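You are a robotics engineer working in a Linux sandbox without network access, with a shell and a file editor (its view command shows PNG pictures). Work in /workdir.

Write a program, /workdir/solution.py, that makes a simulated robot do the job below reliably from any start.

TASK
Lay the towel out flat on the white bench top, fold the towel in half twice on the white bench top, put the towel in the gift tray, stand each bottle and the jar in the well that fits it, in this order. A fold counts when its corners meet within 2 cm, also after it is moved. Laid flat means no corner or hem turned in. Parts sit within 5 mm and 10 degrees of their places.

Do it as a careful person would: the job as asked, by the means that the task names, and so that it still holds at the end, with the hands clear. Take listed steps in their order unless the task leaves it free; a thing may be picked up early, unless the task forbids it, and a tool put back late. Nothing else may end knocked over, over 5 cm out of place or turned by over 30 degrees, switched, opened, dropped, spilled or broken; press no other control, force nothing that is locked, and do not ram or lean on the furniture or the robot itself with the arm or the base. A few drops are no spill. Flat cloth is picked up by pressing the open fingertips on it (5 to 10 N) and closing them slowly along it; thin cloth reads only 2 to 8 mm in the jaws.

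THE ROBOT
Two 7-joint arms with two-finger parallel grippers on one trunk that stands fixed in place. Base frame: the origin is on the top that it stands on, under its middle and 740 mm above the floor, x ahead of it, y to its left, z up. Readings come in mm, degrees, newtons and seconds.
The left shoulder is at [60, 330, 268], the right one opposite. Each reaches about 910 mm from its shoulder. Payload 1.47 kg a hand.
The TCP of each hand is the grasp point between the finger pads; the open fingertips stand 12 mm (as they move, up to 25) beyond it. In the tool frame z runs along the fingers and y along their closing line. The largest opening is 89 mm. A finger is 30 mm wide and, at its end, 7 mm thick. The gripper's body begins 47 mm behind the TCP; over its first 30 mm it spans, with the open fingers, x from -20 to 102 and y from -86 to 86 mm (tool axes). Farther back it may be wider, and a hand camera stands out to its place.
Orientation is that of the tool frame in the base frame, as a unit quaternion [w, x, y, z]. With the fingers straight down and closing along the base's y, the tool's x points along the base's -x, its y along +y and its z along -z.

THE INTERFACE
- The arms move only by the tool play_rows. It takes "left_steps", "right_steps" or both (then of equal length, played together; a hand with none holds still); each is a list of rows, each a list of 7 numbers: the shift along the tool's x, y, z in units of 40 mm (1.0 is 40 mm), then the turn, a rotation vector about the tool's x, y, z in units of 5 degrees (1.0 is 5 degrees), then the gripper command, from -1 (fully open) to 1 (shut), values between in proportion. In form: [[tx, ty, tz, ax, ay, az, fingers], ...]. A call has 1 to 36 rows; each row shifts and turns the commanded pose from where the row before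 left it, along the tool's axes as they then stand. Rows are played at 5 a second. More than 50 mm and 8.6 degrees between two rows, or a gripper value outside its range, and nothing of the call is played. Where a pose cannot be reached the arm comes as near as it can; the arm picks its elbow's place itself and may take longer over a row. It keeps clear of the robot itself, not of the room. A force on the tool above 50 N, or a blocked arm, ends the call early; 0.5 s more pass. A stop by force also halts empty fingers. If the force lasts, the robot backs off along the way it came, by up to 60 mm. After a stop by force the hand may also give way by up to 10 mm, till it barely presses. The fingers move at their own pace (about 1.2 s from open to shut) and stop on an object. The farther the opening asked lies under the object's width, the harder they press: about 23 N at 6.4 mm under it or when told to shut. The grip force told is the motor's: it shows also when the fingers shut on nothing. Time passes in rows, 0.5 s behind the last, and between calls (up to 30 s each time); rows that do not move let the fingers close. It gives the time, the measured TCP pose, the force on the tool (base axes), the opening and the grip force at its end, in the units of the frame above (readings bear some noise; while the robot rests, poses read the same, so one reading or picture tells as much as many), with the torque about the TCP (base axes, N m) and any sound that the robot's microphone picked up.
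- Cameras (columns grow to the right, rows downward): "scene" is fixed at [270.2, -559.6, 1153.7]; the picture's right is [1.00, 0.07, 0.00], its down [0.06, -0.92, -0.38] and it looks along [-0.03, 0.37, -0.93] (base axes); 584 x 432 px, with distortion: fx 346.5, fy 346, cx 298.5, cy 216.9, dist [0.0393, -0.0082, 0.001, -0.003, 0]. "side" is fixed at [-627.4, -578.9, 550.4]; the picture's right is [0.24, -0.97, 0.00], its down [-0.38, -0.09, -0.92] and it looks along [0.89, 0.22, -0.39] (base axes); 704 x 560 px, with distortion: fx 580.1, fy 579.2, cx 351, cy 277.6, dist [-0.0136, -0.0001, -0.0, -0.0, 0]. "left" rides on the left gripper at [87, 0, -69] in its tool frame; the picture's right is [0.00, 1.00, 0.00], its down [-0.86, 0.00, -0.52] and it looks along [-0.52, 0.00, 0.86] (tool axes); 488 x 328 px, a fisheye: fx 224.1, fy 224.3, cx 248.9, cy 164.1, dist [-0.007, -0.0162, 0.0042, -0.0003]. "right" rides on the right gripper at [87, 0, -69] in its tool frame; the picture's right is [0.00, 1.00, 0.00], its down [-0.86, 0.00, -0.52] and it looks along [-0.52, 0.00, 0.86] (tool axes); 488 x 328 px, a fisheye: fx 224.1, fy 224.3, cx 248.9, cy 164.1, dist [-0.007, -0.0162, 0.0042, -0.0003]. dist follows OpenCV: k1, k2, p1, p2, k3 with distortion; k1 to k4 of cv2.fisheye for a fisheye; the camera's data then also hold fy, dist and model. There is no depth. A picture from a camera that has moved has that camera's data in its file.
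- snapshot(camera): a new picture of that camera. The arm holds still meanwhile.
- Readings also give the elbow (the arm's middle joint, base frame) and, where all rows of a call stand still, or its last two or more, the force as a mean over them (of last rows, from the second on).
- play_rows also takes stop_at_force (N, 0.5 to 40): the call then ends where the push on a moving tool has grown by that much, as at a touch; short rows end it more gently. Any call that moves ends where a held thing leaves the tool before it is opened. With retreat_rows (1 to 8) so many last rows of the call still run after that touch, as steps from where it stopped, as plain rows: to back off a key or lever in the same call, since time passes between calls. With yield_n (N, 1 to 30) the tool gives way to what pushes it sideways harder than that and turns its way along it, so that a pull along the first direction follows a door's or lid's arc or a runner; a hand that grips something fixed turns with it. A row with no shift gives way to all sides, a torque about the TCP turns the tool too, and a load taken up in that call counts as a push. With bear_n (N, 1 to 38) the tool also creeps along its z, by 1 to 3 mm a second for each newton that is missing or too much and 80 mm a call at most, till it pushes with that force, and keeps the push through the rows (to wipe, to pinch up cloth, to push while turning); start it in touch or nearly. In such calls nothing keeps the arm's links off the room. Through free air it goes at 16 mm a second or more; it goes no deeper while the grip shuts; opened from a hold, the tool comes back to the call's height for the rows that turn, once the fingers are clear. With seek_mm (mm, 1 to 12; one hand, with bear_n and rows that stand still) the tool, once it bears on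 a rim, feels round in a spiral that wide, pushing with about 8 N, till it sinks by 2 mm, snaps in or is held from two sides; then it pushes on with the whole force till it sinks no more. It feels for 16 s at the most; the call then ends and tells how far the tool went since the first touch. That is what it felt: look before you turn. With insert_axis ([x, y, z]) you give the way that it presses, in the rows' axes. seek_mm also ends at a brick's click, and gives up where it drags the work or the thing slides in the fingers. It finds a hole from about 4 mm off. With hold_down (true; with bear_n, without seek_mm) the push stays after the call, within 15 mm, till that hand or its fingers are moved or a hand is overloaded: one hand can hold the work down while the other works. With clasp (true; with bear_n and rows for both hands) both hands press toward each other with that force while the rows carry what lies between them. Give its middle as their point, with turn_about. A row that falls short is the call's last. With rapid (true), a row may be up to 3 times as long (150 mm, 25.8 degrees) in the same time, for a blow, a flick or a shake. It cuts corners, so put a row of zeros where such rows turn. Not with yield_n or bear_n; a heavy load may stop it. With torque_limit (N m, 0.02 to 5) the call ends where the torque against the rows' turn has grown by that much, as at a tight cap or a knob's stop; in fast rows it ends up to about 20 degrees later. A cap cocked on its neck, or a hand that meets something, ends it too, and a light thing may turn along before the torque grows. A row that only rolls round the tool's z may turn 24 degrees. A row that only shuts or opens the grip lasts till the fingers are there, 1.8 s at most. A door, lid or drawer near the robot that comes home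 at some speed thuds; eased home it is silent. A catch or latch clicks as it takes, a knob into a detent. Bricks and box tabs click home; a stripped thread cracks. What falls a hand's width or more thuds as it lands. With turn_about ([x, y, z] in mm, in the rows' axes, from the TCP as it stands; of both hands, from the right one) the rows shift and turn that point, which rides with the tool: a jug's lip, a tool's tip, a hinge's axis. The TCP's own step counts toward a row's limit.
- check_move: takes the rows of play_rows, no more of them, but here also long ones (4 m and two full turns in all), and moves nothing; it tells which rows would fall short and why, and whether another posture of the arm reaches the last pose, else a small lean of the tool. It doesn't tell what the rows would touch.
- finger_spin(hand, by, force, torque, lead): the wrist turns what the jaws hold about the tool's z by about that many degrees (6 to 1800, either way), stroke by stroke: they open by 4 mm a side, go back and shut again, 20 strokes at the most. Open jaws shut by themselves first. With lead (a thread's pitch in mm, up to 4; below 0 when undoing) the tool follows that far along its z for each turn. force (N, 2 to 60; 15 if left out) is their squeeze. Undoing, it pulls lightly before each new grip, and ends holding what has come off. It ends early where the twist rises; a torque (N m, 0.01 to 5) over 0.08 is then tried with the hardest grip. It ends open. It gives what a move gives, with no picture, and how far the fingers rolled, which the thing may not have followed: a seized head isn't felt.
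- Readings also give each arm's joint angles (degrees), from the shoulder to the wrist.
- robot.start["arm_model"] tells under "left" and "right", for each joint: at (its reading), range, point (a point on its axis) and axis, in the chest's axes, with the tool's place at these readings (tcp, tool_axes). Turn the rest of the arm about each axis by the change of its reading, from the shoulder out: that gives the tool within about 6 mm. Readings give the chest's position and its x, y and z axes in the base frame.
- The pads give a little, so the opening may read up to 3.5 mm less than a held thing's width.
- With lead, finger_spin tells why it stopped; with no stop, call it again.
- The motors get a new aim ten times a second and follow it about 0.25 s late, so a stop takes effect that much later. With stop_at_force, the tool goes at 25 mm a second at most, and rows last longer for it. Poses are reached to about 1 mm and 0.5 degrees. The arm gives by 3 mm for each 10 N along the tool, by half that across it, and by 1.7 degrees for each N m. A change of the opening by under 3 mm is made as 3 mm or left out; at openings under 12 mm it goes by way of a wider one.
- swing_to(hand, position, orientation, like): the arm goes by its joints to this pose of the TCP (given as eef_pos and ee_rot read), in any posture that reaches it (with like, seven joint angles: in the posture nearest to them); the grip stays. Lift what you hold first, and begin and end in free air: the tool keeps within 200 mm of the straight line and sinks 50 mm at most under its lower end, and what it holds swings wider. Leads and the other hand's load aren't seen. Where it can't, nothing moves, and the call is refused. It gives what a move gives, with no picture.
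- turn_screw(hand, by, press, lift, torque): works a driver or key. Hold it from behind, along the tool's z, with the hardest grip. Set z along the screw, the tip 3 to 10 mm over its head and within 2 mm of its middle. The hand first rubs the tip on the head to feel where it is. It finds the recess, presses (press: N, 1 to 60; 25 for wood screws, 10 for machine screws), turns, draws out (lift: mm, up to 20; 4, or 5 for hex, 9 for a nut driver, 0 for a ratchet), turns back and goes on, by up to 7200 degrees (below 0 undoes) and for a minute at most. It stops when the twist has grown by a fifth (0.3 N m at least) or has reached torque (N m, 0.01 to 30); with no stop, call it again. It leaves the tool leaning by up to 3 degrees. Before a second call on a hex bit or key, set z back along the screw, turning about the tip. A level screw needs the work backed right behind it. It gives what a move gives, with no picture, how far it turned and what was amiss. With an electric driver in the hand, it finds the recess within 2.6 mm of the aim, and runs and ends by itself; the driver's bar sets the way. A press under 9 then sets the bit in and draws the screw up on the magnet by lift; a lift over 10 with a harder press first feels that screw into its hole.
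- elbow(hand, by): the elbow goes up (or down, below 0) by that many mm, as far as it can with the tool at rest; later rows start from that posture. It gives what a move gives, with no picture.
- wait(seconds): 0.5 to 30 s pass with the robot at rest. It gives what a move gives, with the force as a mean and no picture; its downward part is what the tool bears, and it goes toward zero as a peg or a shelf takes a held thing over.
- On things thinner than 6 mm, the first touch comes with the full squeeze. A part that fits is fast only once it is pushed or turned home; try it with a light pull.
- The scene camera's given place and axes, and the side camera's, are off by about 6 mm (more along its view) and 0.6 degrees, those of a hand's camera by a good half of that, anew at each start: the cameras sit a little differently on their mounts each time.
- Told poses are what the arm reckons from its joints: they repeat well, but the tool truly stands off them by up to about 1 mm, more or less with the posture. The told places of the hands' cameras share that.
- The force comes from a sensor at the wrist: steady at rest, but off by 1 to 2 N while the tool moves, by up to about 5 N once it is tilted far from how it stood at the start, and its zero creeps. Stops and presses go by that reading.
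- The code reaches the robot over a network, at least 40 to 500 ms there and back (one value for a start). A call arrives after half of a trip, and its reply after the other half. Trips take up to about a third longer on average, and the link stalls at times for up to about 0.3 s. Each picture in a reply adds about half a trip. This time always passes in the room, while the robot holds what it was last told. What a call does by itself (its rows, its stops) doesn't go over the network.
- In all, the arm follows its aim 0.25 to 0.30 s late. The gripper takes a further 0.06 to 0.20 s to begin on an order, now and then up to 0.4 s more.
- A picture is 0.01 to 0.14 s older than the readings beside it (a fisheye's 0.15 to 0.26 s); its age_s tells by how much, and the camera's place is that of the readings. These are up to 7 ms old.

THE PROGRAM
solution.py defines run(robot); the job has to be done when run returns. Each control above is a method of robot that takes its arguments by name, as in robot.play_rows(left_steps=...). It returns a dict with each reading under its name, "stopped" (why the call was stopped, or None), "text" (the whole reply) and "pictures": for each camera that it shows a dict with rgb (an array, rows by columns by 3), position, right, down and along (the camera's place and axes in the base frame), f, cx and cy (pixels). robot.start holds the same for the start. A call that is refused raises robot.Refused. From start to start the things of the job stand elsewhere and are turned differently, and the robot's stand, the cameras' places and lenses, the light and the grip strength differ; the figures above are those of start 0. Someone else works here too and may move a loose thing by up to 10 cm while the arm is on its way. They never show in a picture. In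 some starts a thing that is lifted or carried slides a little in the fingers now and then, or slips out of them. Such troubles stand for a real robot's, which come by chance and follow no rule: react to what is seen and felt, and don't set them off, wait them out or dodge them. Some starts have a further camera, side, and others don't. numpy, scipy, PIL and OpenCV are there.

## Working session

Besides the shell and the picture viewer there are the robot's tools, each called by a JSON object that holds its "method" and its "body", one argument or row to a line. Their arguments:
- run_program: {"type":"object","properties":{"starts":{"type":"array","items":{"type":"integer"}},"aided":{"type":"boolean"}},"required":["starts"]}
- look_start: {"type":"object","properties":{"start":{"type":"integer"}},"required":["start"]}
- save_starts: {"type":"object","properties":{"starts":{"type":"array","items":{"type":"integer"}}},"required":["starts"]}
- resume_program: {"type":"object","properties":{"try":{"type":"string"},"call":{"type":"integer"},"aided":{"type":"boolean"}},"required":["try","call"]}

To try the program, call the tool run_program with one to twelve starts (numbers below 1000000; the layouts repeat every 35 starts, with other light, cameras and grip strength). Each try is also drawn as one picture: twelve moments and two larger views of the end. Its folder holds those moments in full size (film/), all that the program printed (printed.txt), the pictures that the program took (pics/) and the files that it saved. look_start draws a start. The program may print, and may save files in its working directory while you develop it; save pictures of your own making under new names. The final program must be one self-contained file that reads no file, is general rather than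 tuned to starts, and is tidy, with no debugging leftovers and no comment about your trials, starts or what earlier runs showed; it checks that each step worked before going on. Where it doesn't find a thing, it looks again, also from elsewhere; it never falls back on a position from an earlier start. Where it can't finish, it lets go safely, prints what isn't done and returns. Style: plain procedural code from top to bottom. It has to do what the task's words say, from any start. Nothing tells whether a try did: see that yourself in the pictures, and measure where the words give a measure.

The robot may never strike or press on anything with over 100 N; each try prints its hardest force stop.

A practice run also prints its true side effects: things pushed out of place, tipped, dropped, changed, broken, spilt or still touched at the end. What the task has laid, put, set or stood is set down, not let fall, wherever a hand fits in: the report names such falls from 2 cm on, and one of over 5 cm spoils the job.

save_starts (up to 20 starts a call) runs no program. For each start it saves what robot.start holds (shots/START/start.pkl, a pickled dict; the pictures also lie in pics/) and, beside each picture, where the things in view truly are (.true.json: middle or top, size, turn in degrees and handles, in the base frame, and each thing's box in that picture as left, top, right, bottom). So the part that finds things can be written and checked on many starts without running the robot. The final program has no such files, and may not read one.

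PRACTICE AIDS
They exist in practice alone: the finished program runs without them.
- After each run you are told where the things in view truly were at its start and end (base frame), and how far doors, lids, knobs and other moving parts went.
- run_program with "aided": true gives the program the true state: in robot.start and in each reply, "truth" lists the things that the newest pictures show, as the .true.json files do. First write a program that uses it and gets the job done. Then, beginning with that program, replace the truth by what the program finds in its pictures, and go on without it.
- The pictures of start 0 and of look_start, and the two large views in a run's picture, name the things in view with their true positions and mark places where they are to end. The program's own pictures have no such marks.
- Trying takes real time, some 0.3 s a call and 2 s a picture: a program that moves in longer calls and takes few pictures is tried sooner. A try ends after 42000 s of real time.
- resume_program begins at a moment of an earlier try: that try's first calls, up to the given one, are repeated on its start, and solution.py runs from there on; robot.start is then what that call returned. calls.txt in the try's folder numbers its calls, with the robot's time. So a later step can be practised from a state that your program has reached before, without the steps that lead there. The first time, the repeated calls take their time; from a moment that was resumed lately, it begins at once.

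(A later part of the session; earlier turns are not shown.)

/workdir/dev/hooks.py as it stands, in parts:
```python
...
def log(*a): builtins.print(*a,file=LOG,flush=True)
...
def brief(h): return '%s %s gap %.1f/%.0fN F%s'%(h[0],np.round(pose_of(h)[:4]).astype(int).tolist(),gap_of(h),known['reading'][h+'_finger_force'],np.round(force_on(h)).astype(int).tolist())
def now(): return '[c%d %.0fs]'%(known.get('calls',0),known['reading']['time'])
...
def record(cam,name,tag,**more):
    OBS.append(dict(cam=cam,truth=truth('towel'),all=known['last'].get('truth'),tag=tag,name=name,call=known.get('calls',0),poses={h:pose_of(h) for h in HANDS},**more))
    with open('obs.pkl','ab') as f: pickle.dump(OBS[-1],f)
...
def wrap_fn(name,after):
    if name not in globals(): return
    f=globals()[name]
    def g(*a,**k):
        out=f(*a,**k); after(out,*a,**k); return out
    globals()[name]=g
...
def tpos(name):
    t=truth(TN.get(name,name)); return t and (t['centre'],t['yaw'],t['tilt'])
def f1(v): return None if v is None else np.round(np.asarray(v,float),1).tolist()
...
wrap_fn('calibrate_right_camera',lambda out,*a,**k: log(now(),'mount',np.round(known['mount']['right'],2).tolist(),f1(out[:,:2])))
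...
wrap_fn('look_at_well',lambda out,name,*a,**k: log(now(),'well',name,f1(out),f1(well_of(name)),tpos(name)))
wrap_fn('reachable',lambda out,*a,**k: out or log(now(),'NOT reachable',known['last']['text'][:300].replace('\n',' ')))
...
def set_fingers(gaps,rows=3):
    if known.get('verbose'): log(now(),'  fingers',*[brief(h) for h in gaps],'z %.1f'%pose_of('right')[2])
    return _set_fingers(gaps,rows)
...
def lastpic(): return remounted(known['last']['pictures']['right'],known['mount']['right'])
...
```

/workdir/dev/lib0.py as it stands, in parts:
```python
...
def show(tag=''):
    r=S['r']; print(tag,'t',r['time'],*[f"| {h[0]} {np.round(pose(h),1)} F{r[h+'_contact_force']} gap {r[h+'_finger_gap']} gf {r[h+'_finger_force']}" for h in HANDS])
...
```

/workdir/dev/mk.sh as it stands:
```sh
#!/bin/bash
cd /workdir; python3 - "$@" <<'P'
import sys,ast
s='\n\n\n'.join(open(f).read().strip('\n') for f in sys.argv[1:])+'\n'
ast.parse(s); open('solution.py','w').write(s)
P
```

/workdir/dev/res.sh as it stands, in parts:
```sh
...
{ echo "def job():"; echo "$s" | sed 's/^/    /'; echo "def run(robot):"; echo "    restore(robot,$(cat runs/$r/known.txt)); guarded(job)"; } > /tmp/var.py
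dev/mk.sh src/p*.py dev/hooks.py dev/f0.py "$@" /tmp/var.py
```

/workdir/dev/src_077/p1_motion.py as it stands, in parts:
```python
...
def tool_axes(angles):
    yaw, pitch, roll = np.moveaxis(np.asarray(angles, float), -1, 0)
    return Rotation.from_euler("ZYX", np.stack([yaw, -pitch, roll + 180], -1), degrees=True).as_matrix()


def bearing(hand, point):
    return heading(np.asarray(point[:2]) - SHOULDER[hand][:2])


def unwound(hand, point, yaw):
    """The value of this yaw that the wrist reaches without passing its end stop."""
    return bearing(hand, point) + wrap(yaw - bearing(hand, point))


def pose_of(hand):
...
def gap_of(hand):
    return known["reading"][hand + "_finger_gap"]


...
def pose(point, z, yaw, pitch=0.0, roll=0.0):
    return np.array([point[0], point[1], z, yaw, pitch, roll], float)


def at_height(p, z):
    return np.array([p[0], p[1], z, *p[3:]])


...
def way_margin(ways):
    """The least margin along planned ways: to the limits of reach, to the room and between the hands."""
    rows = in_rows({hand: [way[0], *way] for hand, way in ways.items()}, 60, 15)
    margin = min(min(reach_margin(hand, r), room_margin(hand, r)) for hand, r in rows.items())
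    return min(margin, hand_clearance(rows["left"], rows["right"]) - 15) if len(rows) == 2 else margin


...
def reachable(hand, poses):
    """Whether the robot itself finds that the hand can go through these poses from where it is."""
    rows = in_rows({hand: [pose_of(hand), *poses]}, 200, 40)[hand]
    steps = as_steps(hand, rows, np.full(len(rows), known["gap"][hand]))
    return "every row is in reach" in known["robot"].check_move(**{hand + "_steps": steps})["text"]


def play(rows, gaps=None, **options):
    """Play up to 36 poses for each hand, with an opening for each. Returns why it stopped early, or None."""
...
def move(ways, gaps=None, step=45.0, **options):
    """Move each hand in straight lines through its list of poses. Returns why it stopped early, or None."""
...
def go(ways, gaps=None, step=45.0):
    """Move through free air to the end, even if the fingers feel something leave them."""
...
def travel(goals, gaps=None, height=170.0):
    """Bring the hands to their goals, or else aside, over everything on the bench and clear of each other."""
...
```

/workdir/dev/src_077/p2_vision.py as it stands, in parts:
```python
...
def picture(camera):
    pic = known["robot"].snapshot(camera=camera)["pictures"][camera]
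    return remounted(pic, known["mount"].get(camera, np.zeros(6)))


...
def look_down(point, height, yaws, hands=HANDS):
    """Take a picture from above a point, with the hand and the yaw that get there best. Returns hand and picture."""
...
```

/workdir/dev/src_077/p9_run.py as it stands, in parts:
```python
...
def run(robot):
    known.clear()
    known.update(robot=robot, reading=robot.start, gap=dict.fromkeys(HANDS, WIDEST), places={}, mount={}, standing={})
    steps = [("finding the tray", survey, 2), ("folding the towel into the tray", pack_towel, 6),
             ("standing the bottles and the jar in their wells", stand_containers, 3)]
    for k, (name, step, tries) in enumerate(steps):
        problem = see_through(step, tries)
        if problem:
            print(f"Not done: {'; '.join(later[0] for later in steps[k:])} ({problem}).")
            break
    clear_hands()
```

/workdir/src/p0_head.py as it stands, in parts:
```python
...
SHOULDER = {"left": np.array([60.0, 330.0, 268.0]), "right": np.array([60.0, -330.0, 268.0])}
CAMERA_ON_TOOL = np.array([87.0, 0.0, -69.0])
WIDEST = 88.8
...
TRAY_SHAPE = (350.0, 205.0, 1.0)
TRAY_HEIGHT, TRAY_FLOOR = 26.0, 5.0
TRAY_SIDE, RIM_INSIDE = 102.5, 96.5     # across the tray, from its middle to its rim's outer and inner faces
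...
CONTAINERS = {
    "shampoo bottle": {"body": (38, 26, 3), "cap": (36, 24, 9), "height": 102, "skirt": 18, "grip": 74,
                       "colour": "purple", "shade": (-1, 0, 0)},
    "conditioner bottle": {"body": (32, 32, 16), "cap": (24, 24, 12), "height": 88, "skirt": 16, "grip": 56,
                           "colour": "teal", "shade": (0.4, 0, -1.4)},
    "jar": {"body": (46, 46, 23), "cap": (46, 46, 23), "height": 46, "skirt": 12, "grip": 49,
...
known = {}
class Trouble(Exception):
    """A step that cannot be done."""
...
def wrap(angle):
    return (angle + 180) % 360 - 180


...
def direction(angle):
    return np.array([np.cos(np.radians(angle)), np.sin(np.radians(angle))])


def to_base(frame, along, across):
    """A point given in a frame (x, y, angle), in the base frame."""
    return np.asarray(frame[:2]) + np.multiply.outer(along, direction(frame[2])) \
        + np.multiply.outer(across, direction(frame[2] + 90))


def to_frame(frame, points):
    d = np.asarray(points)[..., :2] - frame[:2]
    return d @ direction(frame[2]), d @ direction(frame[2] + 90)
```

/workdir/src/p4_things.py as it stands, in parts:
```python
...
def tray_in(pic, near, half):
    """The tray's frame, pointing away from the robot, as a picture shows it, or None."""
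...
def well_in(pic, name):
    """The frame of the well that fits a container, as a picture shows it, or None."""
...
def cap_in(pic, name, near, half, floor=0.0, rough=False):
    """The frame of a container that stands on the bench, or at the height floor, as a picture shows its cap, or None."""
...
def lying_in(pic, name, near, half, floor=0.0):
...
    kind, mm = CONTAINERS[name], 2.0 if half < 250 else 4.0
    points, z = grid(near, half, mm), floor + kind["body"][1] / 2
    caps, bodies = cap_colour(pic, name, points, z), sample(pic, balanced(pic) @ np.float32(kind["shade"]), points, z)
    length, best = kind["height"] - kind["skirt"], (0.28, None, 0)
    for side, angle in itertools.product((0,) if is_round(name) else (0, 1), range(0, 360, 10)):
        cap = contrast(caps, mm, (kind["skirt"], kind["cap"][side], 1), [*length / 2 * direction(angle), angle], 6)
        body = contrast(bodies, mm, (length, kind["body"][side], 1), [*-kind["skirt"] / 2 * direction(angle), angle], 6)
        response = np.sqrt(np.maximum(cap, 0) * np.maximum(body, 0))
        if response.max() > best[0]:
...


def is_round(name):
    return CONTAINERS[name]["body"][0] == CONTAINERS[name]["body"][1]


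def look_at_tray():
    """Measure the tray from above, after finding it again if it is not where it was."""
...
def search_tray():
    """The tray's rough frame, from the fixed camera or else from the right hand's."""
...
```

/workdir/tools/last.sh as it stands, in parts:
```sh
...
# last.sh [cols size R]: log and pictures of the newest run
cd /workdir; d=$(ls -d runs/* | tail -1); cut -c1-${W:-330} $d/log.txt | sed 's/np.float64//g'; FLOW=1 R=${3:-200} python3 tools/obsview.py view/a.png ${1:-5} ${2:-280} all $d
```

```bash
cd /workdir && python3 - <<'E'
s=open('src/p4_things.py').read()
s=s.replace('''    """The frame, pointing to the cap, and the width of a container that a picture shows lying on its side, or None."""''',
'''    """The frame, pointing to the cap, and the width of a container that a picture shows on its side, or (None, 0)."""''')
s=s.replace('kind["height"] - kind["skirt"], (0.25, None)','kind["height"] - kind["skirt"], (0.28, None, 0)')
s=s.replace('''            best = response.max(), (np.array([*points.reshape(-1, 2)[response.argmax()], angle]), kind["body"][side])
    known['dbg']=best[0]
    return best[1]''','''            best = response.max(), np.array([*points.reshape(-1, 2)[response.argmax()], angle]), kind["body"][side]
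    return best[1:]''')
open('src/p4_things.py','w').write(s)
E
grep -n "dbg" src/*.py
cat > src/p8_containers.py <<'E'
# ---------------------------------------------------------------- finding the containers

def well_of(name):
    return np.array([*to_base(known["tray"], *known["wells"][name]), known["tray"][2] + 90])


def floor_under(name, point):
    """The height of what a container rests on at this point: its well's floor, the tray's top or the bench."""
    if np.linalg.norm(point[:2] - well_of(name)[:2]) < 5:
        return TRAY_FLOOR
    along, across = to_frame(known["tray"], point)
    return TRAY_HEIGHT if abs(along) < TRAY_SHAPE[0] / 2 and abs(across) < TRAY_SIDE else 0.0


def look_at_container(name, point):
    """How a container near a point stands or lies, seen from close above it, or None. Others in view are noted too."""
    for _ in range(3):
        floor, yaws = floor_under(name, point), bearing("right", point) + np.arange(-150, 151, 30)
        pic = look_down(point[:2], floor + CONTAINERS[name]["height"] + 200, yaws, ["right"])[1]
        for other, found in known["containers"].items():
            seen = None if other == name else cap_in(pic, other, found["frame"][:2], 130, found["floor"])
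            if seen is not None and not found["lying"]:
                found["frame"] = seen
        frame, lying = cap_in(pic, name, point[:2], 200, floor), 0
        if frame is None:
            frame, lying = lying_in(pic, name, point[:2], 200, floor)
        if frame is None:
            return None
        if np.linalg.norm(frame[:2] - point[:2]) < 20 and floor_under(name, frame) == floor:
            return {"frame": frame, "floor": floor, "lying": lying}
        point = frame
    return None


def container_guesses(name):
    """Places where a container may be: where it was, then what the fixed camera and views from above show."""
    if name in known["containers"]:
        yield known["containers"][name]["frame"]
    for view in None, (0, -200), None, (0, 60), (-220, -130), (170, -150), None, (-220, 60), (0, 350), (-420, -130):
        if view is None:
            pic, point, half = picture("scene"), known["bench"][:2], 760
        else:
            point, half = to_base(known["tray"], *view), 330
            pic = look_down(point, 430, bearing("right", point) + np.arange(-120, 121, 40), ["right"])[1]
        yield cap_in(pic, name, point, half, rough=True)
        yield lying_in(pic, name, point, half)[0]


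def find_container(name):
    """Note how a container stands or lies. False if it is not to be seen."""
    for guess in container_guesses(name):
        found = None if guess is None else look_at_container(name, guess)
        if found:
            known["containers"][name] = found
            return True
    known["containers"].pop(name, None)
    return False


def in_its_well(name):
    found = known["containers"].get(name)
    return bool(found) and found["floor"] == TRAY_FLOOR and not found["lying"]


# ---------------------------------------------------------------- planning how to take a container
# A plan has the grip, the width between the jaws, the grip's height over the container's foot (hold) and either the
# hand's turn at the well (seat) or a pose on the free bench (aside), from where the container is taken anew.

CARRY_RISE = 120.0      # a container lifted by this much passes over the others
JAW_PLAY = 16.0         # how much wider than a container the jaws are opened
RIGHTING = (-25, 65)    # the hand's pitch when it takes a lying container and when it has stood it up


def hand_points(gap):
    """Points all over the fingers, their links, the body, the camera and the wrist, in the tool frame."""
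    boxes = [(-15, 15, gap / 2, gap / 2 + 12, -15, 25), (-16, 16, gap / 2, gap / 2 + 28, -47, -15),
             (-20, 20, 0, 86, -77, -47), (20, 102, 0, 30, -90, -47), (-45, 45, 0, 45, -280, -77)]
    points = np.array([point for box in boxes for point in itertools.product(
        *(np.linspace(low, high, min(int((high - low) / 15) + 2, 7)) for low, high in zip(box[::2], box[1::2])))])
    return np.vstack([points, points * [1, -1, 1]])


def off_the_column(p, radius=260):
    """A pose of the right hand, moved forward if it is nearer to its column than this."""
    x, y = SHOULDER["right"][:2]
    return np.array([max(p[0], x + np.sqrt(radius ** 2 - (p[1] - y) ** 2)), *p[1:]]) if abs(p[1] - y) < radius else p


def margin_at(name, p, width):
    """How far the right hand, open round a container, stays from the limits of reach, the tray and the other containers."""
    above, points = at_height(p, p[2] + CARRY_RISE), p[:3] + hand_points(width + JAW_PLAY) @ tool_axes(p[3:]).T
    along, across = to_frame(known["tray"], points)
    sideways = abs(np.sin(np.radians(p[3] - bearing("right", p))))
    margins = [way_margin({"right": [p, above, off_the_column(above)]}),
               np.linalg.norm(p[:2] - SHOULDER["right"][:2]) - 90 - 65 * sideways,
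               5 * np.max([abs(along) - TRAY_SHAPE[0] / 2, abs(across) - TRAY_SIDE, points[:, 2] - TRAY_HEIGHT], axis=0).min()]
    for other, found in known["containers"].items():
        if other != name:
            sizes = CONTAINERS[other]["body"][0], CONTAINERS[other]["height"]
            breadth, height = sizes[::-1] if found["lying"] else sizes
            beside = np.linalg.norm(points[:, :2] - found["frame"][:2], axis=1) - breadth / 2 - 2
            margins.append(np.maximum(beside, points[:, 2] - found["floor"] - height).min())
    return min(margins)


def free_spot(name):
    """A frame on the bench, left of the tray, at which the hand can both take a lying container and stand it up."""
    points = [to_base(known["tray"], along, across) for across in (260, 340, 420) for along in (-40, 40, -120)]
    frames = [np.array([*point, bearing("right", point) + turn]) for point in points for turn in (105, 90, 120)]
    return max(frames, key=lambda frame: min(30, *(margin_at(name, pose(frame, 38, frame[2], p), 46) for p in RIGHTING)))


def over_well(well, turn, hold, pitch):
    return pose(well, TRAY_FLOOR + hold, unwound("right", well, well[2] + turn), pitch)


def plans_for_standing(name):
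    def width_at(turn):
        return kind["body"][0] if is_round(name) else abs(direction(turn)) @ kind["body"][1::-1]

    kind, found, well, spot = CONTAINERS[name], known["containers"][name], well_of(name), free_spot(name)
    for pitch in (0, -12, 12, -24, 24, -33):
        hold = kind["grip"] + 15 * abs(np.sin(np.radians(pitch)))
        seats = {turn: margin_at(name, over_well(well, turn, hold, pitch), width_at(turn))
                 for turn in range(0, 360, 15 if is_round(name) else 90)}
        for turn in range(0, 360, 15):
            point = found["frame"][:2]
            grip = pose(point, found["floor"] + hold, unwound("right", point, found["frame"][2] + turn), pitch)
            margin = margin_at(name, grip, width_at(turn))
            cost = abs(pitch) / 5 + width_at(turn) / 6 + abs(grip[3] - bearing("right", point)) / 100
            plan = {"grip": grip, "width": width_at(turn), "hold": hold, "spare": pose(spot, hold, spot[2] - 90, pitch)}
            yield {**plan, "margin": margin, "cost": cost + 40, "seat": None}
            if turn in seats:
                seat = max((other for other in seats if is_round(name) or (other - turn) % 180 == 0),
                           key=lambda other: min(seats[other], 15) - abs(wrap(2 * other)) / 90
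                           - abs(unwound("right", well, well[2] + other) - grip[3]) / 200)
                yield {**plan, "margin": min(margin, seats[seat]), "cost": cost, "seat": seat}


def plans_for_lying(name):
    """Plans that stand a lying container up or, where there is no room for that, lay it down on the free bench."""
    kind, found, spot = CONTAINERS[name], known["containers"][name], free_spot(name)
    frame, height = found["frame"], max(32, kind["body"][1] / 2 + 14)
    for (turn, pitch), off in itertools.product(((0, RIGHTING[0]), (0, 0), (180, 0), (0, 15), (180, -15)), (0, 20, -20)):
        if abs(off) < kind["height"] / 4:
            righting = pitch == RIGHTING[0]
            point = to_base(frame, off + 10 * righting, 0)
            grip = pose(point, found["floor"] + height, unwound("right", point, frame[2] + turn), pitch)
            spare = pose(spot, kind["height"] / 2 + off + 10, spot[2], RIGHTING[1]) if righting \
                else pose(spot, height, unwound("right", spot, spot[2] + turn), pitch)
            yield {"grip": grip, "width": found["lying"], "spare": spare, "seat": None,
                   "margin": margin_at(name, grip, found["lying"]), "cost": abs(off) / 4 - 30 * righting - 20}


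def plans_for(name):
    """The plans by which a container can be taken, the best first."""
    plans = plans_for_lying(name) if known["containers"][name]["lying"] else plans_for_standing(name)
    return sorted((plan for plan in plans if plan["margin"] > -5), key=lambda plan: plan["cost"] - min(plan["margin"], 15))


# ---------------------------------------------------------------- standing the containers in their wells

def still_held(name):
    return gap_of("right") > CONTAINERS[name]["body"][1] - 5


def release():
    set_fingers({"right": gap_of("right") + JAW_PLAY}, 4)
    go({"right": [at_height(pose_of("right"), pose_of("right")[2] + CARRY_RISE)]}, step=25)


def take_container(name, plans):
    """Grip a container by the first of these plans that the arm can follow, and lift it. Returns that plan, or None."""
    kind, found = CONTAINERS[name], known["containers"][name]
    for plan in plans[:12]:
        grip = plan["grip"]
        hover, above = at_height(grip, found["floor"] + kind["height"] + 48), at_height(grip, grip[2] + CARRY_RISE)
        travel({"right": off_the_column(above)}, {"right": WIDEST})
        if reachable("right", [above, hover, grip]):
            break
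    else:
        raise Trouble(f"the {name} is out of reach")
    go({"right": [above, hover]})
    seen = found["frame"] if found["lying"] else cap_in(picture("right"), name, grip[:2], 50, found["floor"], rough=True)
    taken = seen is not None and np.linalg.norm(seen[:2] - found["frame"][:2]) < 8
    if taken:
        go({"right": [hover] * 2}, {"right": plan["width"] + JAW_PLAY})
        move({"right": [grip]}, step=10, stop_at_force=3)
        taken = pose_of("right")[2] < grip[2] + 8
    if taken:
        set_fingers({"right": kind["body"][1] - 7}, 6)
        taken = still_held(name) and (plan["seat"] is None or abs(gap_of("right") - plan["width"] + 1) < 4)
        if not taken:
            set_fingers({"right": plan["width"] + JAW_PLAY}, 3)
    held = pose_of("right")
    above = at_height(held, above[2])
    go({"right": [at_height(held, min(held[2] + 20, above[2])), above, off_the_column(above)]}, step=25)
    return {**plan, "ahead": to_frame(held[[0, 1, 3]], found["frame"])[0]} if taken and still_held(name) else None


def look_at_well(name, plan):
    """Carry a container to where the camera sees its well beside it, and measure the well."""
    for _ in range(3):
        well = well_of(name)
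        view = over_well(well, plan["seat"], plan["hold"] + CARRY_RISE, plan["grip"][4])
        camera = view[:3] + tool_axes(view[3:]) @ CAMERA_ON_TOOL
        ahead = (camera[2] - TRAY_HEIGHT) * np.tan(np.radians(view[4] - 8))
        view[:2] += well[:2] - camera[:2] - ahead * direction(view[3])
        views = [view + part * np.array([*(well[:2] - view[:2]), 0, 0, 0, 0]) for part in (0, 0.3, 0.6, 1)]
        travel({"right": next((p for p in views if way_margin({"right": [p]}) > 5), views[-1])}, height=view[2])
        pic = picture("right")
        seen = well_in(pic, name)
        if seen is not None and np.linalg.norm(seen[:2] - well[:2]) < 6:
            return seen
        frame = tray_in(pic, known["tray"][:2], 330)
        known["tray"] = search_tray() if frame is None else frame
    return well_of(name) if seen is None else seen


def seat_container(name, plan):
    """Lower a held container into its well, feeling for it if need be, and let it go there. False if it is still held."""
    seated = over_well(look_at_well(name, plan), plan["seat"], plan["hold"], plan["grip"][4])
    seated[:2] -= plan["ahead"] * direction(seated[3])
    go({"right": [at_height(seated, pose_of("right")[2]), at_height(seated, seated[2] + 45)]}, step=30)
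    for shift in [0, 0], [0, 0], [4, 0], [-4, 0], [0, 3], [0, -3]:
        if not still_held(name):
            break
        aim = pose(to_base(seated[[0, 1, 3]], *shift), *seated[2:5])
        go({"right": [at_height(aim, pose_of("right")[2] + 4)]})
        move({"right": [at_height(aim, seated[2] - 4)]}, step=4, stop_at_force=3)
        if pose_of("right")[2] > seated[2] + 15 and still_held(name):
            down = -tool_axes(seated[3:])[2]
            play({"right": np.tile(pose_of("right"), (5, 1))}, bear_n=8, seek_mm=3, insert_axis=down.tolist())
        if pose_of("right")[2] < seated[2] + 15:
            known["containers"][name] = {"frame": well_of(name), "floor": TRAY_FLOOR, "lying": 0}
            release()
            return True
    go({"right": [at_height(pose_of("right"), seated[2] + CARRY_RISE)]}, step=25)
    return not still_held(name)


def set_aside(name, spare):
    """Set a held container down on the free bench."""
    travel({"right": at_height(spare, 200)}, height=200)
    if still_held(name):
        go({"right": [at_height(spare, spare[2] + 25)]}, step=25)
        move({"right": [at_height(spare, spare[2] - 8)]}, step=5, stop_at_force=3)
        known["containers"][name] = {"frame": spare[[0, 1, 3]], "floor": 0.0, "lying": 0}
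        release()


def draw_from_tray(name):
    """Press the shut fingertips on a container that lies against the tray and draw it away."""
    found = known["containers"][name]
    along, across = to_frame(known["tray"], found["frame"])
    beside = abs(across) - TRAY_SIDE > abs(along) - TRAY_SHAPE[0] / 2
    away = known["tray"][2] + (90 * np.sign(across) if beside else 90 - 90 * np.sign(along))
    point = found["frame"][:2] - 8 * direction(away)
    top = max((pose(point, 80, unwound("right", point, away + turn)) for turn in (0, 180)),
              key=lambda p: margin_at(name, p, 0))
    travel({"right": at_height(top, 170)}, {"right": 0})
    go({"right": [top]}, step=25)
    move({"right": [at_height(top, 45)]}, step=5, stop_at_force=2)
    top = pose_of("right")
    move({"right": [top, top, pose(point + 45 * direction(away), *top[2:])]}, step=5, bear_n=3)
    go({"right": [at_height(pose_of("right"), 170)]}, step=25)


def stand_containers():
    """Stand the containers in their wells: the tallest first, unless another is in its way or has fallen over."""
    look_at_tray()
    for name in reversed(CONTAINERS):
        find_container(name)
    for _ in range(15):
        waiting = [name for name in CONTAINERS if name in known["containers"] and not in_its_well(name)]
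        if not waiting:
            break
        name = min(waiting, key=lambda n: round(min((plan["cost"] for plan in plans_for(n)), default=80) / 40 - 0.25))
        if not find_container(name) or in_its_well(name):
            continue
        plans = plans_for(name)
        if not plans and known["containers"][name]["lying"] and not known["containers"][name]["floor"]:
            draw_from_tray(name)
        else:
            plan = take_container(name, plans)
            if plan and (plan["seat"] is None or not seat_container(name, plan)):
                set_aside(name, plan["spare"])
        find_container(name)
    missing = [name for name in CONTAINERS if not in_its_well(name)]
    if missing:
        raise Trouble(f"not in its well: the {' and the '.join(missing)}")
    return True
E
sed -i 's/standing={}/containers={}/' src/p9_run.py dev/hooks.py
python3 - <<'E'
s=open('dev/hooks.py').read()
a=s.index("wrap_fn('look_at_container'"); b=s.index("wrap_fn('look_at_well'")
s=s[:a]+'''wrap_fn('look_at_container',lambda out,name,*a,**k: (record(lastpic(),'right','cont',what=name),log(now(),'look',name,out and (f1(out['frame']),out['floor'],out['lying']),tpos(name))))
wrap_fn('take_container',lambda out,name,*a,**k: log(now(),'take',name,out and (f1(out['grip']),f1(out['width']),out['seat'],'m',f1(out['margin']),'ahead',f1(out['ahead'])),brief('right')))
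wrap_fn('seat_container',lambda out,name,*a,**k: log(now(),'seat',name,out,brief('right')))
wrap_fn('set_aside',lambda out,name,spare: log(now(),'ASIDE',name,f1(spare),tpos(name)))
wrap_fn('draw_from_tray',lambda out,name: log(now(),'DRAW',name,tpos(name)))
'''+s[b:]
open('dev/hooks.py','w').write(s)
E
```

```text
(no output)
```

```bash
cd /workdir && python3 - <<'E'
s=open('src/p8_containers.py').read()
s=s.replace('''        name = min(waiting, key=lambda n: round(min((plan["cost"] for plan in plans_for(n)), default=80) / 40 - 0.25))
''','''        name = max(waiting, key=readiness)
''')
s=s.replace('''"cost": abs(off) / 4 - 30 * righting - 20}''','''"cost": abs(off) / 4 - 30 * righting}''')
s=s.replace('''

# ---------------------------------------------------------------- standing the containers in their wells
''','''

def readiness(name):
    """3 for a container that has fallen over, 2 if it can go straight to its well, 1 if it can be taken at all."""
    if known["containers"][name]["lying"]:
        return 3
    return max((1 + (plan["seat"] is not None) for plan in plans_for(name)), default=0)


# ---------------------------------------------------------------- standing the containers in their wells
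''')
open('src/p8_containers.py','w').write(s)
E
cat > dev/drop.py <<'E'
def pack_towel():
    look_at_tray()
    for name in reversed(CONTAINERS): find_container(name)
    rng=np.random.default_rng(int(abs(known['tray'][1])))
    for k,name in enumerate(CONTAINERS):
        if not find_container(name): continue
        plans=plans_for(name)
        plan=plans and take_container(name,plans)
        if not plan: continue
        p=pose_of('right'); side=-1 if k!=2 else 1
        q=pose(to_base(known['tray'],(70,-40,0)[k],(-185,-180,300)[k]),p[2]-(0,10,0)[k],0)
        q[3]=unwound('right',q,known['tray'][2]+rng.uniform(-25,25)+(60,0,0)[k]); travel({'right':q},height=p[2])
        go({'right':[q+[0,0,0,0,(-20,-20,-45)[k],0]]}); set_fingers({'right':70},2)
        known['reading']=known['robot'].wait(seconds=2); find_container(name)
    log('---- dropped'); known['containers']={}
    return True
TRIES=2
E
dev/mk.sh src/p*.py dev/hooks.py dev/drop.py
```

```text
(no output)
```

{"method": "run_program", "body": {
  "starts": [70,69,60],
  "aided": true
}}

```text
start 70: the program ran to its end; ended at 543 s after 305 calls; force stops 0; side effects: none; picture: runs/081_start70/film.png
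truly, at the start (base frame, mm): towel middle [308.0, 243.0, 20.0], its own corners [[318.0, 175.0, 3.0], [400.0, 269.0, 3.0], [168.0, 341.0, 4.0], [311.0, 125.0, 27.0]], 32% lying open; white bench top top [320.0, -50.0, 0.0], turned -90.0 degrees; tray top [328.0, -400.0, 5.0], turned -90.0 degrees; round conditioner bottle middle [222.0, -576.0, 44.0], turned -48.0 degrees; small shampoo bottle middle [58.0, -514.0, 51.0], turned -62.0 degrees; small mask jar middle [341.0, -605.0, 23.0], turned -178.0 degrees
truly, at the end (base frame, mm): towel middle [308.0, 243.0, 20.0], its own corners [[318.0, 175.0, 3.0], [400.0, 269.0, 3.0], [168.0, 341.0, 4.0], [311.0, 125.0, 27.0]], 32% lying open; white bench top top [320.0, -50.0, 0.0], turned -90.0 degrees; tray top [329.0, -401.0, 5.0], turned -91.0 degrees; round conditioner bottle middle [502.0, -338.0, 49.0], turned -121.0 degrees; small shampoo bottle middle [500.0, -399.0, 56.0], turned -90.0 degrees; small mask jar middle [501.0, -467.0, 28.0], turned 137.0 degrees; gift tray middle [361.0, -402.0, 13.0], turned -91.0 degrees

start 69: the program ran to its end; ended at 335 s after 192 calls; force stops 0; side effects: none; picture: runs/081_start69/film.png
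truly, at the start (base frame, mm): towel middle [137.0, 114.0, 20.0], its own corners [[198.0, 91.0, 3.0], [144.0, 203.0, 4.0], [-9.0, 67.0, 3.0], [240.0, 44.0, 23.0]], 27% lying open; white bench top top [262.0, -92.0, 0.0], turned -45.0 degrees; tray top [515.0, -334.0, 5.0], turned -45.0 degrees; round conditioner bottle middle [623.0, -504.0, 44.0], turned 139.0 degrees; small shampoo bottle middle [737.0, -365.0, 51.0], turned -10.0 degrees; small mask jar middle [381.0, -573.0, 23.0], turned -168.0 degrees; gift tray middle [537.0, -311.0, 13.0], turned -45.0 degrees
truly, at the end (base frame, mm): towel middle [137.0, 114.0, 20.0], its own corners [[198.0, 91.0, 3.0], [144.0, 203.0, 4.0], [-9.0, 67.0, 3.0], [240.0, 44.0, 23.0]], 27% lying open; white bench top top [262.0, -92.0, 0.0], turned -45.0 degrees; tray top [515.0, -334.0, 5.0], turned -45.0 degrees; round conditioner bottle middle [590.0, -167.0, 49.0], turned 31.0 degrees; small shampoo bottle middle [632.0, -208.0, 56.0], turned 135.0 degrees; small mask jar middle [682.0, -258.0, 28.0], turned 176.0 degrees

start 60: the program ran to its end; ended at 174 s after 105 calls; force stops 0; side effects: none; picture: runs/081_start60/film.png
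truly, at the start (base frame, mm): towel middle [274.0, 456.0, 20.0], its own corners [[295.0, 395.0, 3.0], [364.0, 497.0, 3.0], [184.0, 542.0, 3.0], [302.0, 379.0, 49.0]], 31% lying open; white bench top top [320.0, 200.0, 0.0], turned -90.0 degrees; tray top [328.0, -150.0, 5.0], turned -90.0 degrees; round conditioner bottle middle [232.0, -297.0, 44.0], turned -92.0 degrees; small shampoo bottle middle [170.0, -321.0, 51.0], turned 59.0 degrees; small mask jar middle [367.0, -337.0, 23.0], turned 119.0 degrees; gift tray middle [360.0, -150.0, 13.0], turned -90.0 degrees
truly, at the end (base frame, mm): towel middle [274.0, 456.0, 20.0], its own corners [[295.0, 395.0, 3.0], [364.0, 497.0, 3.0], [184.0, 542.0, 3.0], [302.0, 379.0, 49.0]], 31% lying open; white bench top top [320.0, 200.0, 0.0], turned -90.0 degrees; tray top [328.0, -150.0, 5.0], turned -90.0 degrees; round conditioner bottle middle [232.0, -297.0, 44.0], turned -92.0 degrees; small shampoo bottle middle [170.0, -321.0, 51.0], turned 59.0 degrees; small mask jar middle [312.0, 154.0, 23.0], turned 93.0 degrees
The hands could not be parked: an arm was stopped: stopped in row 3 (right hand): the arm was blocked; the commanded pose is now the measured one
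Not done: standing the bottles and the jar in their wells (an arm was stopped: stopped in row 3 (right hand): the arm was blocked; the commanded pose is now the measured one).
```

```bash
cd /workdir; for d in runs/081_*; do echo == $d; grep -v -E "tray|mount" $d/log.txt | sed 's/np.float64//g; s/ bottle//' | cut -c1-190; done
```

```text
== runs/081_start60
[c24 35s] look jar ([366.9, -336.9, -0.2], 0.0, 0) ([367.0, -337.0, 23.0], 119.0, 0)
[c27 38s] look conditioner ([232.3, -297.3, 0.0], 0.0, 0) ([232.0, -297.0, 44.0], -92.0, 0)
[c30 42s] look shampoo ([170.7, -321.4, 59.6], 0.0, 0) ([170.0, -321.0, 51.0], 59.0, 0)
[c32 44s] look shampoo ([170.7, -321.2, 61.4], 0.0, 0) ([170.0, -321.0, 51.0], 59.0, 0)
[c37 55s] take shampoo None r [320, -321, 201, 1] gap 88.7/0N F[0, 1, 0]
[c39 58s] look conditioner ([232.5, -297.2, 0.1], 0.0, 0) ([232.0, -297.0, 44.0], -92.0, 0)
[c44 69s] take conditioner None r [317, -297, 179, 15] gap 88.7/0N F[0, 0, 0]
[c46 71s] look jar ([366.8, -336.9, -0.0], 0.0, 0) ([367.0, -337.0, 23.0], 119.0, 0)
[c54 84s] take jar ([366.8, -336.9, 49.0, -0.0, 0.0, 0.0], 46.0, 180, 'm', 15.0, 'ahead', 0.4) r [367, -337, 169, 0] gap 45.9/17N F[1, 0, -1]
[c62 102s] look jar None ([312.0, 154.0, 23.0], 93.0, 0)
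[c65 106s] look jar ([311.6, 154.1, 0.1], 0.0, 0) ([312.0, 154.0, 23.0], 93.0, 0)
---- dropped
[c70 115s] look jar ([311.5, 154.1, 0.1], 0.0, 0) ([312.0, 154.0, 23.0], 93.0, 0)
[c73 120s] look conditioner ([232.4, -297.1, 0.0], 0.0, 0) ([232.0, -297.0, 44.0], -92.0, 0)
[c76 123s] look shampoo ([170.5, -321.5, 61.2], 0.0, 0) ([170.0, -321.0, 51.0], 59.0, 0)
[c78 127s] look conditioner ([232.6, -297.4, -0.0], 0.0, 0) ([232.0, -297.0, 44.0], -92.0, 0)
[c83 137s] take conditioner None r [317, -298, 179, 15] gap 88.3/0N F[0, 0, 0]
[c85 141s] look conditioner ([232.1, -297.5, 0.0], 0.0, 0) ([232.0, -297.0, 44.0], -92.0, 0)
[c87 143s] look conditioner ([232.2, -297.6, -0.1], 0.0, 0) ([232.0, -297.0, 44.0], -92.0, 0)
[c92 154s] take conditioner None r [317, -298, 179, 15] gap 88.3/0N F[1, 0, 0]
[c94 157s] look conditioner ([232.1, -297.7, 0.0], 0.0, 0) ([232.0, -297.0, 44.0], -92.0, 0)
   STOP [c95 157s] stopped in row 1 (right hand): the arm was blocked (forearm on something outside); the commanded pose is now the measured one
[c95 160s] t
  File "solution.py", line 1412, in look_at_container
    pic = look_down(point[:2], floor + CONTAINERS[name]["height"] + 200, yaws, ["right"])[1]
          ~~~~~~~~~^^^^^^^^^^^^^^^^^^^^^^^^^^^^^^^^^^^^^^^^^^^^^^^^^^^^^^^^^^^^^^^^^^^^^^
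  File "solution.py", line 414, in look_down
    travel({hand: goal}, {hand: WIDEST})
    ~~~~~~^^^^^^^^^^^^^^^^^^^^^^^^^^^^^^
  File "solution.py", line 327, in travel
    go(leg, gaps)
    ~~^^^^^^^^^^^
  File "solution.py", line 250, in go
    raise Trouble("an arm was stopped: " + stopped)
<run_path>.Trouble: an arm was stopped: stopped in row 1 (right hand): the arm was blocked (forearm on something outside); the commanded pose is now the measured one

   STOP [c98 162s] stopped in row 3 (right hand): the arm was blocked; the commanded pose is now the measured one
[c98 164s] clear_hands
   STOP [c99 164s] stopped in row 3 (right hand): the arm was blocked; the commanded pose is now the measured one
[c99 165s]  out
          ~~~~~~~~~^^^^^^^^^^^^^^^^^^^^^^^^^^^^^^^^^^^^^^^^^^^^^^^^^^^^^^^^^^^^^^^^^^^^^^^^^^^^^^^^^^^^^^^
  File "solution.py", line 414, in look_down
    travel({hand: goal}, {hand: WIDEST})
    ~~~~~~^^^^^^^^^^^^^^^^^^^^^^^^^^^^^^
  File "solution.py", line 327, in travel
    go(leg, gaps)
    ~~^^^^^^^^^^^
  File "solution.py", line 250, in go
    raise Trouble("an arm was stopped: " + stopped)
<run_path>.Trouble: an arm was stopped: stopped in row 3 (right hand): the arm was blocked; the commanded pose is now the measured one

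[c102 170s] clear_hands
[c105 173s] clear_hands
== runs/081_start69
[c22 37s] look jar ([380.5, -573.8, 0.1], 0.0, 0) ([381.0, -573.0, 23.0], -168.0, 0)
[c25 41s] look conditioner ([622.9, -504.9, 0.1], 0.0, 0) ([623.0, -504.0, 44.0], 139.0, 0)
[c28 44s] look shampoo ([737.4, -366.5, -9.7], 0.0, 0) ([737.0, -365.0, 51.0], -10.0, 0)
[c30 46s] look shampoo ([737.1, -365.5, -9.9], 0.0, 0) ([737.0, -365.0, 51.0], -10.0, 0)
[c38 58s] take shampoo ([737.1, -365.5, 74.0, -9.9, 0.0, 0.0], 26.0, 180, 'm', 18.7, 'ahead', 0.6) r [737, -365, 194, -10] gap 25.2/18N F[0, -1, -1]
[c46 72s] look shampoo ([713.1, -343.5, 90.0], 0.0, 26) ([716.0, -343.0, 19.0], -2.0, 90)
[c48 76s] look conditioner ([624.0, -504.8, 0.1], 0.0, 0) ([623.0, -504.0, 44.0], 139.0, 0)
[c56 90s] take conditioner ([624.0, -504.8, 56.0, -14.9, 0.0, 0.0], 32.0, 180, 'm', 50.0, 'ahead', 0.9) r [624, -504, 177, -15] gap 30.8/17N F[0, 0, 0]
[c64 103s] look conditioner ([662.0, -436.8, 50.0], 0.0, 32) ([663.0, -436.0, 16.0], 140.0, 90)
[c66 106s] look jar ([380.4, -573.1, -0.1], 0.0, 0) ([381.0, -573.0, 23.0], -168.0, 0)
[c71 114s] take jar None r [380, -573, 170, -30] gap 88.8/0N F[0, 0, 0]
---- dropped
[c77 122s] look jar ([439.2, -613.1, -0.1], 0.0, 0) ([439.0, -613.0, 23.0], -169.0, 0)
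[c82 128s] look conditioner ([662.2, -437.8, 50.0], 0.0, 32) ([663.0, -436.0, 16.0], 140.0, 90)
[c87 133s] look shampoo ([714.2, -343.8, 90.0], 0.0, 26) ([716.0, -343.0, 19.0], -2.0, 90)
[c89 136s] look shampoo ([714.2, -343.8, 90.0], 0.0, 26) ([716.0, -343.0, 19.0], -2.0, 90)
[c96 153s] take shampoo ([714.2, -333.8, 32.0, 90.0, -25.0, 0.0], 26.0, None, 'm', 23.9, 'ahead', -10.1) r [714, -334, 152, 90] gap 25.6/17N F[0, 0, -1]
[c101 164s] ASIDE shampoo [325.5, -156.0, 61.0, 138.2, 65.0, 0.0] ([315.0, -146.0, 51.0], 135.0, 0)
[c103 167s] look shampoo ([315.5, -146.5, 134.3], 0.0, 0) ([315.0, -146.0, 51.0], 135.0, 0)
[c105 171s] look conditioner ([662.2, -435.8, 50.0], 0.0, 32) ([663.0, -436.0, 16.0], 140.0, 90)
[c112 186s] take conditioner ([668.7, -428.1, 32.0, 50.0, -25.0, 0.0], 32.0, None, 'm', 29.4, 'ahead', -10.2) r [668, -427, 152, 50] gap 30.8/16N F[0, 0, 0]
[c117 198s] ASIDE conditioner [268.8, 13.7, 54.0, 163.7, 65.0, 0.0] ([253.0, 18.0, 44.0], -44.0, 0)
[c119 200s] look conditioner ([252.6, 17.9, -0.0], 0.0, 0) ([253.0, 18.0, 44.0], -44.0, 0)
[c121 204s] look shampoo ([315.2, -146.5, 134.6], 0.0, 0) ([315.0, -146.0, 51.0], 135.0, 0)
[c129 221s] take shampoo ([315.2, -146.5, 74.0, -45.4, 0.0, 0.0], 26.0, 180, 'm', 100.8, 'ahead', 0.2) r [315, -147, 194, -45] gap 25.2/17N F[0, 0, 0]
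[c131 223s] well shampoo [632.6, -208.4, 135.0] [632.3, -208.0, 135.0] ([595.0, -170.0, 176.0], 135.0, 0)
[c136 234s] seat shampoo True r [632, -209, 199, -45] gap 41.6/0N F[0, 0, 1]
[c138 235s] look shampoo ([632.2, -208.6, 135.8], 5.0, 0) ([632.0, -208.0, 56.0], 135.0, 0)
[c139 240s] c = look_down(point[:2], floor + CONTAINERS[name]["height"] + 200, yaws, ["right"])[1]
          ~~~~~~~~~^^^^^^^^^^^^^^^^^^^^^^^^^^^^^^^^^^^^^^^^^^^^^^^^^^^^^^^^^^^^^^^^^^^^^^
  File "solution.py", line 414, in look_down
    travel({hand: goal}, {hand: WIDEST})
    ~~~~~~^^^^^^^^^^^^^^^^^^^^^^^^^^^^^^
  File "solution.py", line 327, in travel
    go(leg, gaps)
    ~~^^^^^^^^^^^
  File "solution.py", line 245, in go
    stopped = move(ways, gaps, step)
  File "solution.py", line 236, in move
    stopped = play({hand: r[:36] for hand, r in rows.items()}, gaps, **options)
  File "solution.py", line 219, in play
    raise Trouble("the hands would meet")
<run_path>.Trouble: the hands would meet

[c142 242s] clear_hands
[c147 250s] look jar ([439.1, -613.0, -0.1], 0.0, 0) ([439.0, -613.0, 23.0], -169.0, 0)
[c149 255s] look conditioner ([253.0, 17.5, 0.0], 0.0, 0) ([253.0, 18.0, 44.0], -44.0, 0)
[c151 258s] look shampoo ([632.3, -208.3, 135.4], 5.0, 0) ([632.0, -208.0, 56.0], 135.0, 0)
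[c153 263s] look conditioner ([253.2, 17.6, 0.0], 0.0, 0) ([253.0, 18.0, 44.0], -44.0, 0)
[c161 278s] take conditioner ([253.2, 17.6, 56.0, 60.0, 0.0, 0.0], 32.0, 0, 'm', 18.8, 'ahead', -0.3) r [253, 19, 177, 60] gap 31.2/15N F[-1, 0, 0]
[c163 281s] well conditioner [589.7, -165.9, 135.0] [590.3, -165.7, 135.0] ([631.0, -204.0, 169.0], 32.0, 1)
[c168 291s] seat conditioner True r [589, -166, 181, 135] gap 46.8/0N F[-1, 0, 1]
[c170 293s] look conditioner ([589.9, -166.8, 0.0], 5.0, 0) ([590.0, -167.0, 49.0], 31.0, 0)
[c172 297s] look jar ([438.8, -612.7, -0.1], 0.0, 0) ([439.0, -613.0, 23.0], -169.0, 0)
[c180 312s] take jar ([438.8, -612.7, 49.0, -30.1, 0.0, 0.0], 46.0, 180, 'm', 15.0, 'ahead', 0.1) r [438, -612, 169, -30] gap 46.0/17N F[-1, 0, 0]
[c182 316s] well jar [681.6, -258.3, 135.0] [681.8, -257.4, 135.0] ([641.0, -217.0, 148.0], 176.0, 0)
[c187 327s] seat jar True r [681, -258, 175, -45] gap 62.0/0N F[-1, -1, 1]
[c189 329s] look jar ([681.9, -258.6, -0.0], 5.0, 0) ([682.0, -258.0, 28.0], 176.0, 0)
[c192 335s] clear_hands
== runs/081_start70
[c22 34s] look jar ([340.8, -605.8, -0.0], 0.0, 0) ([341.0, -605.0, 23.0], -178.0, 0)
[c27 40s] look conditioner ([222.0, -576.3, -0.0], 0.0, 0) ([222.0, -576.0, 44.0], -48.0, 0)
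[c32 48s] look shampoo ([57.6, -514.0, 119.0], 0.0, 0) ([58.0, -514.0, 51.0], -62.0, 0)
[c34 51s] look shampoo ([57.2, -513.8, 118.2], 0.0, 0) ([58.0, -514.0, 51.0], -62.0, 0)
[c39 62s] take shampoo None r [244, -514, 198, -62] gap 88.9/0N F[0, 0, 0]
[c41 65s] look conditioner ([221.8, -576.6, -0.0], 0.0, 0) ([222.0, -576.0, 44.0], -48.0, 0)
[c49 78s] take conditioner ([221.8, -576.6, 56.0, -60.0, 0.0, 0.0], 32.0, 180, 'm', 50.0, 'ahead', -0.0) r [222, -577, 176, -60] gap 30.8/25N F[0, 0, -1]
[c57 92s] look conditioner ([343.8, -556.6, 60.0], 0.0, 32) ([343.0, -556.0, 16.0], 145.0, 90)
[c59 94s] look jar ([349.9, -613.4, 0.1], 0.0, 0) ([350.0, -613.0, 23.0], 176.0, 0)
[c67 106s] take jar ([349.9, -613.4, 52.1, -74.9, 12.0, 0.0], 46.0, 180, 'm', 5.6, 'ahead', -0.2) r [350, -614, 172, -75] gap 45.8/26N F[0, 0, -1]
[c73 119s] look jar None ([379.0, -106.0, 23.0], -102.0, 0)
[c76 124s] look jar ([379.1, -106.5, -0.0], 0.0, 0) ([379.0, -106.0, 23.0], -102.0, 0)
---- dropped
[c81 130s] look jar ([379.5, -106.6, -0.1], 0.0, 0) ([379.0, -106.0, 23.0], -102.0, 0)
[c86 136s] look conditioner ([341.0, -554.0, 60.0], 0.0, 32) ([341.0, -555.0, 16.0], 145.0, 90)
[c89 140s] look shampoo ([58.0, -514.2, 118.8], 0.0, 0) ([58.0, -514.0, 51.0], -62.0, 0)
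[c91 144s] look conditioner ([343.0, -556.0, 60.0], 0.0, 32) ([341.0, -555.0, 16.0], 145.0, 90)
[c98 159s] take conditioner ([348.0, -547.3, 32.0, 60.0, -25.0, 0.0], 32.0, None, 'm', 27.4, 'ahead', -10.3) r [348, -547, 153, 60] gap 30.8/25N F[0, 0, -1]
[c103 171s] ASIDE conditioner [398.4, 20.9, 54.0, 166.0, 65.0, 0.0] ([384.0, 24.0, 44.0], -166.0, 0)
[c105 174s] look conditioner ([383.8, 24.1, 0.1], 0.0, 0) ([384.0, 24.0, 44.0], -166.0, 0)
[c107 180s] look shampoo ([58.2, -513.8, 118.3], 0.0, 0) ([58.0, -514.0, 51.0], -62.0, 0)
[c112 191s] take shampoo None r [244, -515, 197, -61] gap 88.9/0N F[0, 0, 0]
[c114 194s] look shampoo ([57.7, -514.0, 118.0], 0.0, 0) ([58.0, -514.0, 51.0], -62.0, 0)
[c116 196s] look shampoo ([57.5, -514.2, 118.7], 0.0, 0) ([58.0, -514.0, 51.0], -62.0, 0)
[c121 206s] take shampoo None r [245, -513, 197, -62] gap 88.9/0N F[0, 0, 0]
[c123 209s] look shampoo ([57.4, -514.1, 118.1], 0.0, 0) ([58.0, -514.0, 51.0], -62.0, 0)
[c125 211s] look shampoo ([57.7, -514.1, 118.3], 0.0, 0) ([58.0, -514.0, 51.0], -62.0, 0)
[c130 220s] take shampoo None r [245, -513, 198, -62] gap 88.9/0N F[0, 0, 0]
[c132 223s] look shampoo ([57.5, -514.1, 118.0], 0.0, 0) ([58.0, -514.0, 51.0], -62.0, 0)
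[c134 226s] look shampoo ([57.4, -514.0, 118.2], 0.0, 0) ([58.0, -514.0, 51.0], -62.0, 0)
[c139 235s] take shampoo None r [244, -513, 198, -62] gap 88.9/0N F[0, 0, 0]
[c141 238s] look shampoo ([57.6, -514.2, 118.4], 0.0, 0) ([58.0, -514.0, 51.0], -62.0, 0)
[c143 240s] look shampoo ([57.6, -514.1, 118.1], 0.0, 0) ([58.0, -514.0, 51.0], -62.0, 0)
[c148 250s] take shampoo None r [245, -514, 197, -62] gap 88.9/0N F[0, 0, 0]
[c150 253s] look shampoo ([57.3, -514.3, 118.3], 0.0, 0) ([58.0, -514.0, 51.0], -62.0, 0)
[c152 255s] look shampoo ([57.7, -514.1, 118.2], 0.0, 0) ([58.0, -514.0, 51.0], -62.0, 0)
[c157 265s] take shampoo None r [243, -514, 199, -62] gap 88.9/0N F[0, 0, 0]
[c159 269s] look shampoo ([57.4, -514.1, 118.8], 0.0, 0) ([58.0, -514.0, 51.0], -62.0, 0)
[c161 271s] look shampoo ([57.7, -514.3, 118.3], 0.0, 0) ([58.0, -514.0, 51.0], -62.0, 0)
[c166 280s] take shampoo None r [243, -514, 197, -62] gap 88.9/0N F[0, 0, 0]
[c168 284s] look shampoo ([57.6, -514.4, 118.9], 0.0, 0) ([58.0, -514.0, 51.0], -62.0, 0)
[c170 286s] look shampoo ([57.7, -514.2, 117.8], 0.0, 0) ([58.0, -514.0, 51.0], -62.0, 0)
[c175 295s] take shampoo None r [245, -516, 197, -62] gap 88.9/0N F[0, 0, 0]
[c177 298s] look shampoo ([57.5, -513.7, 118.3], 0.0, 0) ([58.0, -514.0, 51.0], -62.0, 0)
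[c179 301s] look shampoo ([57.6, -514.0, 118.6], 0.0, 0) ([58.0, -514.0, 51.0], -62.0, 0)
[c184 310s] take shampoo None r [245, -513, 197, -61] gap 88.9/0N F[0, 0, 0]
[c186 314s] look shampoo ([57.7, -514.3, 118.7], 0.0, 0) ([58.0, -514.0, 51.0], -62.0, 0)
[c188 316s] look shampoo ([57.6, -514.4, 118.1], 0.0, 0) ([58.0, -514.0, 51.0], -62.0, 0)
[c193 326s] take shampoo None r [243, -515, 197, -62] gap 88.9/0N F[0, 0, 0]
[c195 330s] look shampoo ([57.6, -514.1, 118.2], 0.0, 0) ([58.0, -514.0, 51.0], -62.0, 0)
[c197 332s] look shampoo ([56.9, -513.6, 118.6], 0.0, 0) ([58.0, -514.0, 51.0], -62.0, 0)
[c205 350s] take shampoo ([56.9, -513.6, 77.1, -61.4, -12.0, 0.0], 26.0, 180, 'm', 61.5, 'ahead', 0.6) r [245, -512, 197, -62] gap 25.2/26N F[0, 0, -1]
[c207 352s] well shampoo [500.7, -394.8, 90.1] [497.6, -391.8, 90.1] ([497.0, -375.0, 177.0], -90.0, 0)
[c213 381s] seat shampoo True r [497, -396, 197, -90] gap 41.3/0N F[0, 0, 0]
[c217 385s] look shampoo None ([500.0, -399.0, 56.0], -90.0, 0)
[c223 396s] look shampoo None ([500.0, -399.0, 56.0], -90.0, 0)
[c227 403s] look shampoo None ([500.0, -399.0, 56.0], -90.0, 0)
[c231 410s] look shampoo None ([500.0, -399.0, 56.0], -90.0, 0)
[c235 417s] look shampoo None ([500.0, -399.0, 56.0], -90.0, 0)
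[c238 420s] look shampoo None ([500.0, -399.0, 56.0], -90.0, 0)
[c242 429s] look shampoo None ([500.0, -399.0, 56.0], -90.0, 0)
[c249 449s] look conditioner ([384.2, 23.6, -0.1], 0.0, 0) ([384.0, 24.0, 44.0], -166.0, 0)
[c257 465s] take conditioner ([384.2, 23.6, 56.0, 44.9, 0.0, 0.0], 32.0, 0, 'm', 50.0, 'ahead', -0.5) r [385, 23, 176, 45] gap 30.8/24N F[0, 0, 0]
[c261 471s] well conditioner [502.3, -337.9, 89.2] [500.3, -337.3, 89.2] ([499.0, -393.0, 169.0], -122.0, 0)
[c266 482s] seat conditioner True r [502, -338, 182, 89] gap 46.9/0N F[0, 0, 0]
[c268 483s] look conditioner ([502.6, -337.8, -0.1], 5.0, 0) ([502.0, -338.0, 49.0], -121.0, 0)
[c270 487s] look jar ([379.3, -106.2, 0.0], 0.0, 0) ([379.0, -106.0, 23.0], -102.0, 0)
[c278 500s] take jar ([379.3, -106.2, 49.0, 30.0, 0.0, 0.0], 46.0, 180, 'm', 15.0, 'ahead', -0.3) r [380, -106, 169, 30] gap 45.8/26N F[0, 0, -1]
[c280 505s] well jar [499.9, -467.3, 89.2] [498.3, -466.4, 89.2] ([500.0, -409.0, 149.0], 137.0, 0)
[c285 515s] seat jar True r [500, -468, 174, -91] gap 61.6/0N F[0, 0, 0]
[c287 517s] look jar ([500.4, -468.1, -0.0], 5.0, 0) ([501.0, -467.0, 28.0], 137.0, 0)
[c287 517s] Traceback (most recent call last):
  File "solution.py", line 1859, in logged
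    try: return step()
                ~~~~^^
  File "solution.py", line 1691, in stand_containers
    raise Trouble(f"not in its well: the {' and the '.join(missing)}")
<run_path>.Trouble: not in its well: the shampoo

[c290 522s] clear_hands
[c295 531s] look jar ([501.3, -466.9, 0.0], 5.0, 0) ([501.0, -467.0, 28.0], 137.0, 0)
[c297 533s] look conditioner ([502.6, -337.5, 0.0], 5.0, 0) ([502.0, -338.0, 49.0], -121.0, 0)
[c302 538s] look shampoo ([500.3, -399.3, 90.7], 5.0, 0) ([500.0, -399.0, 56.0], -90.0, 0)
[c305 543s] clear_hands
```

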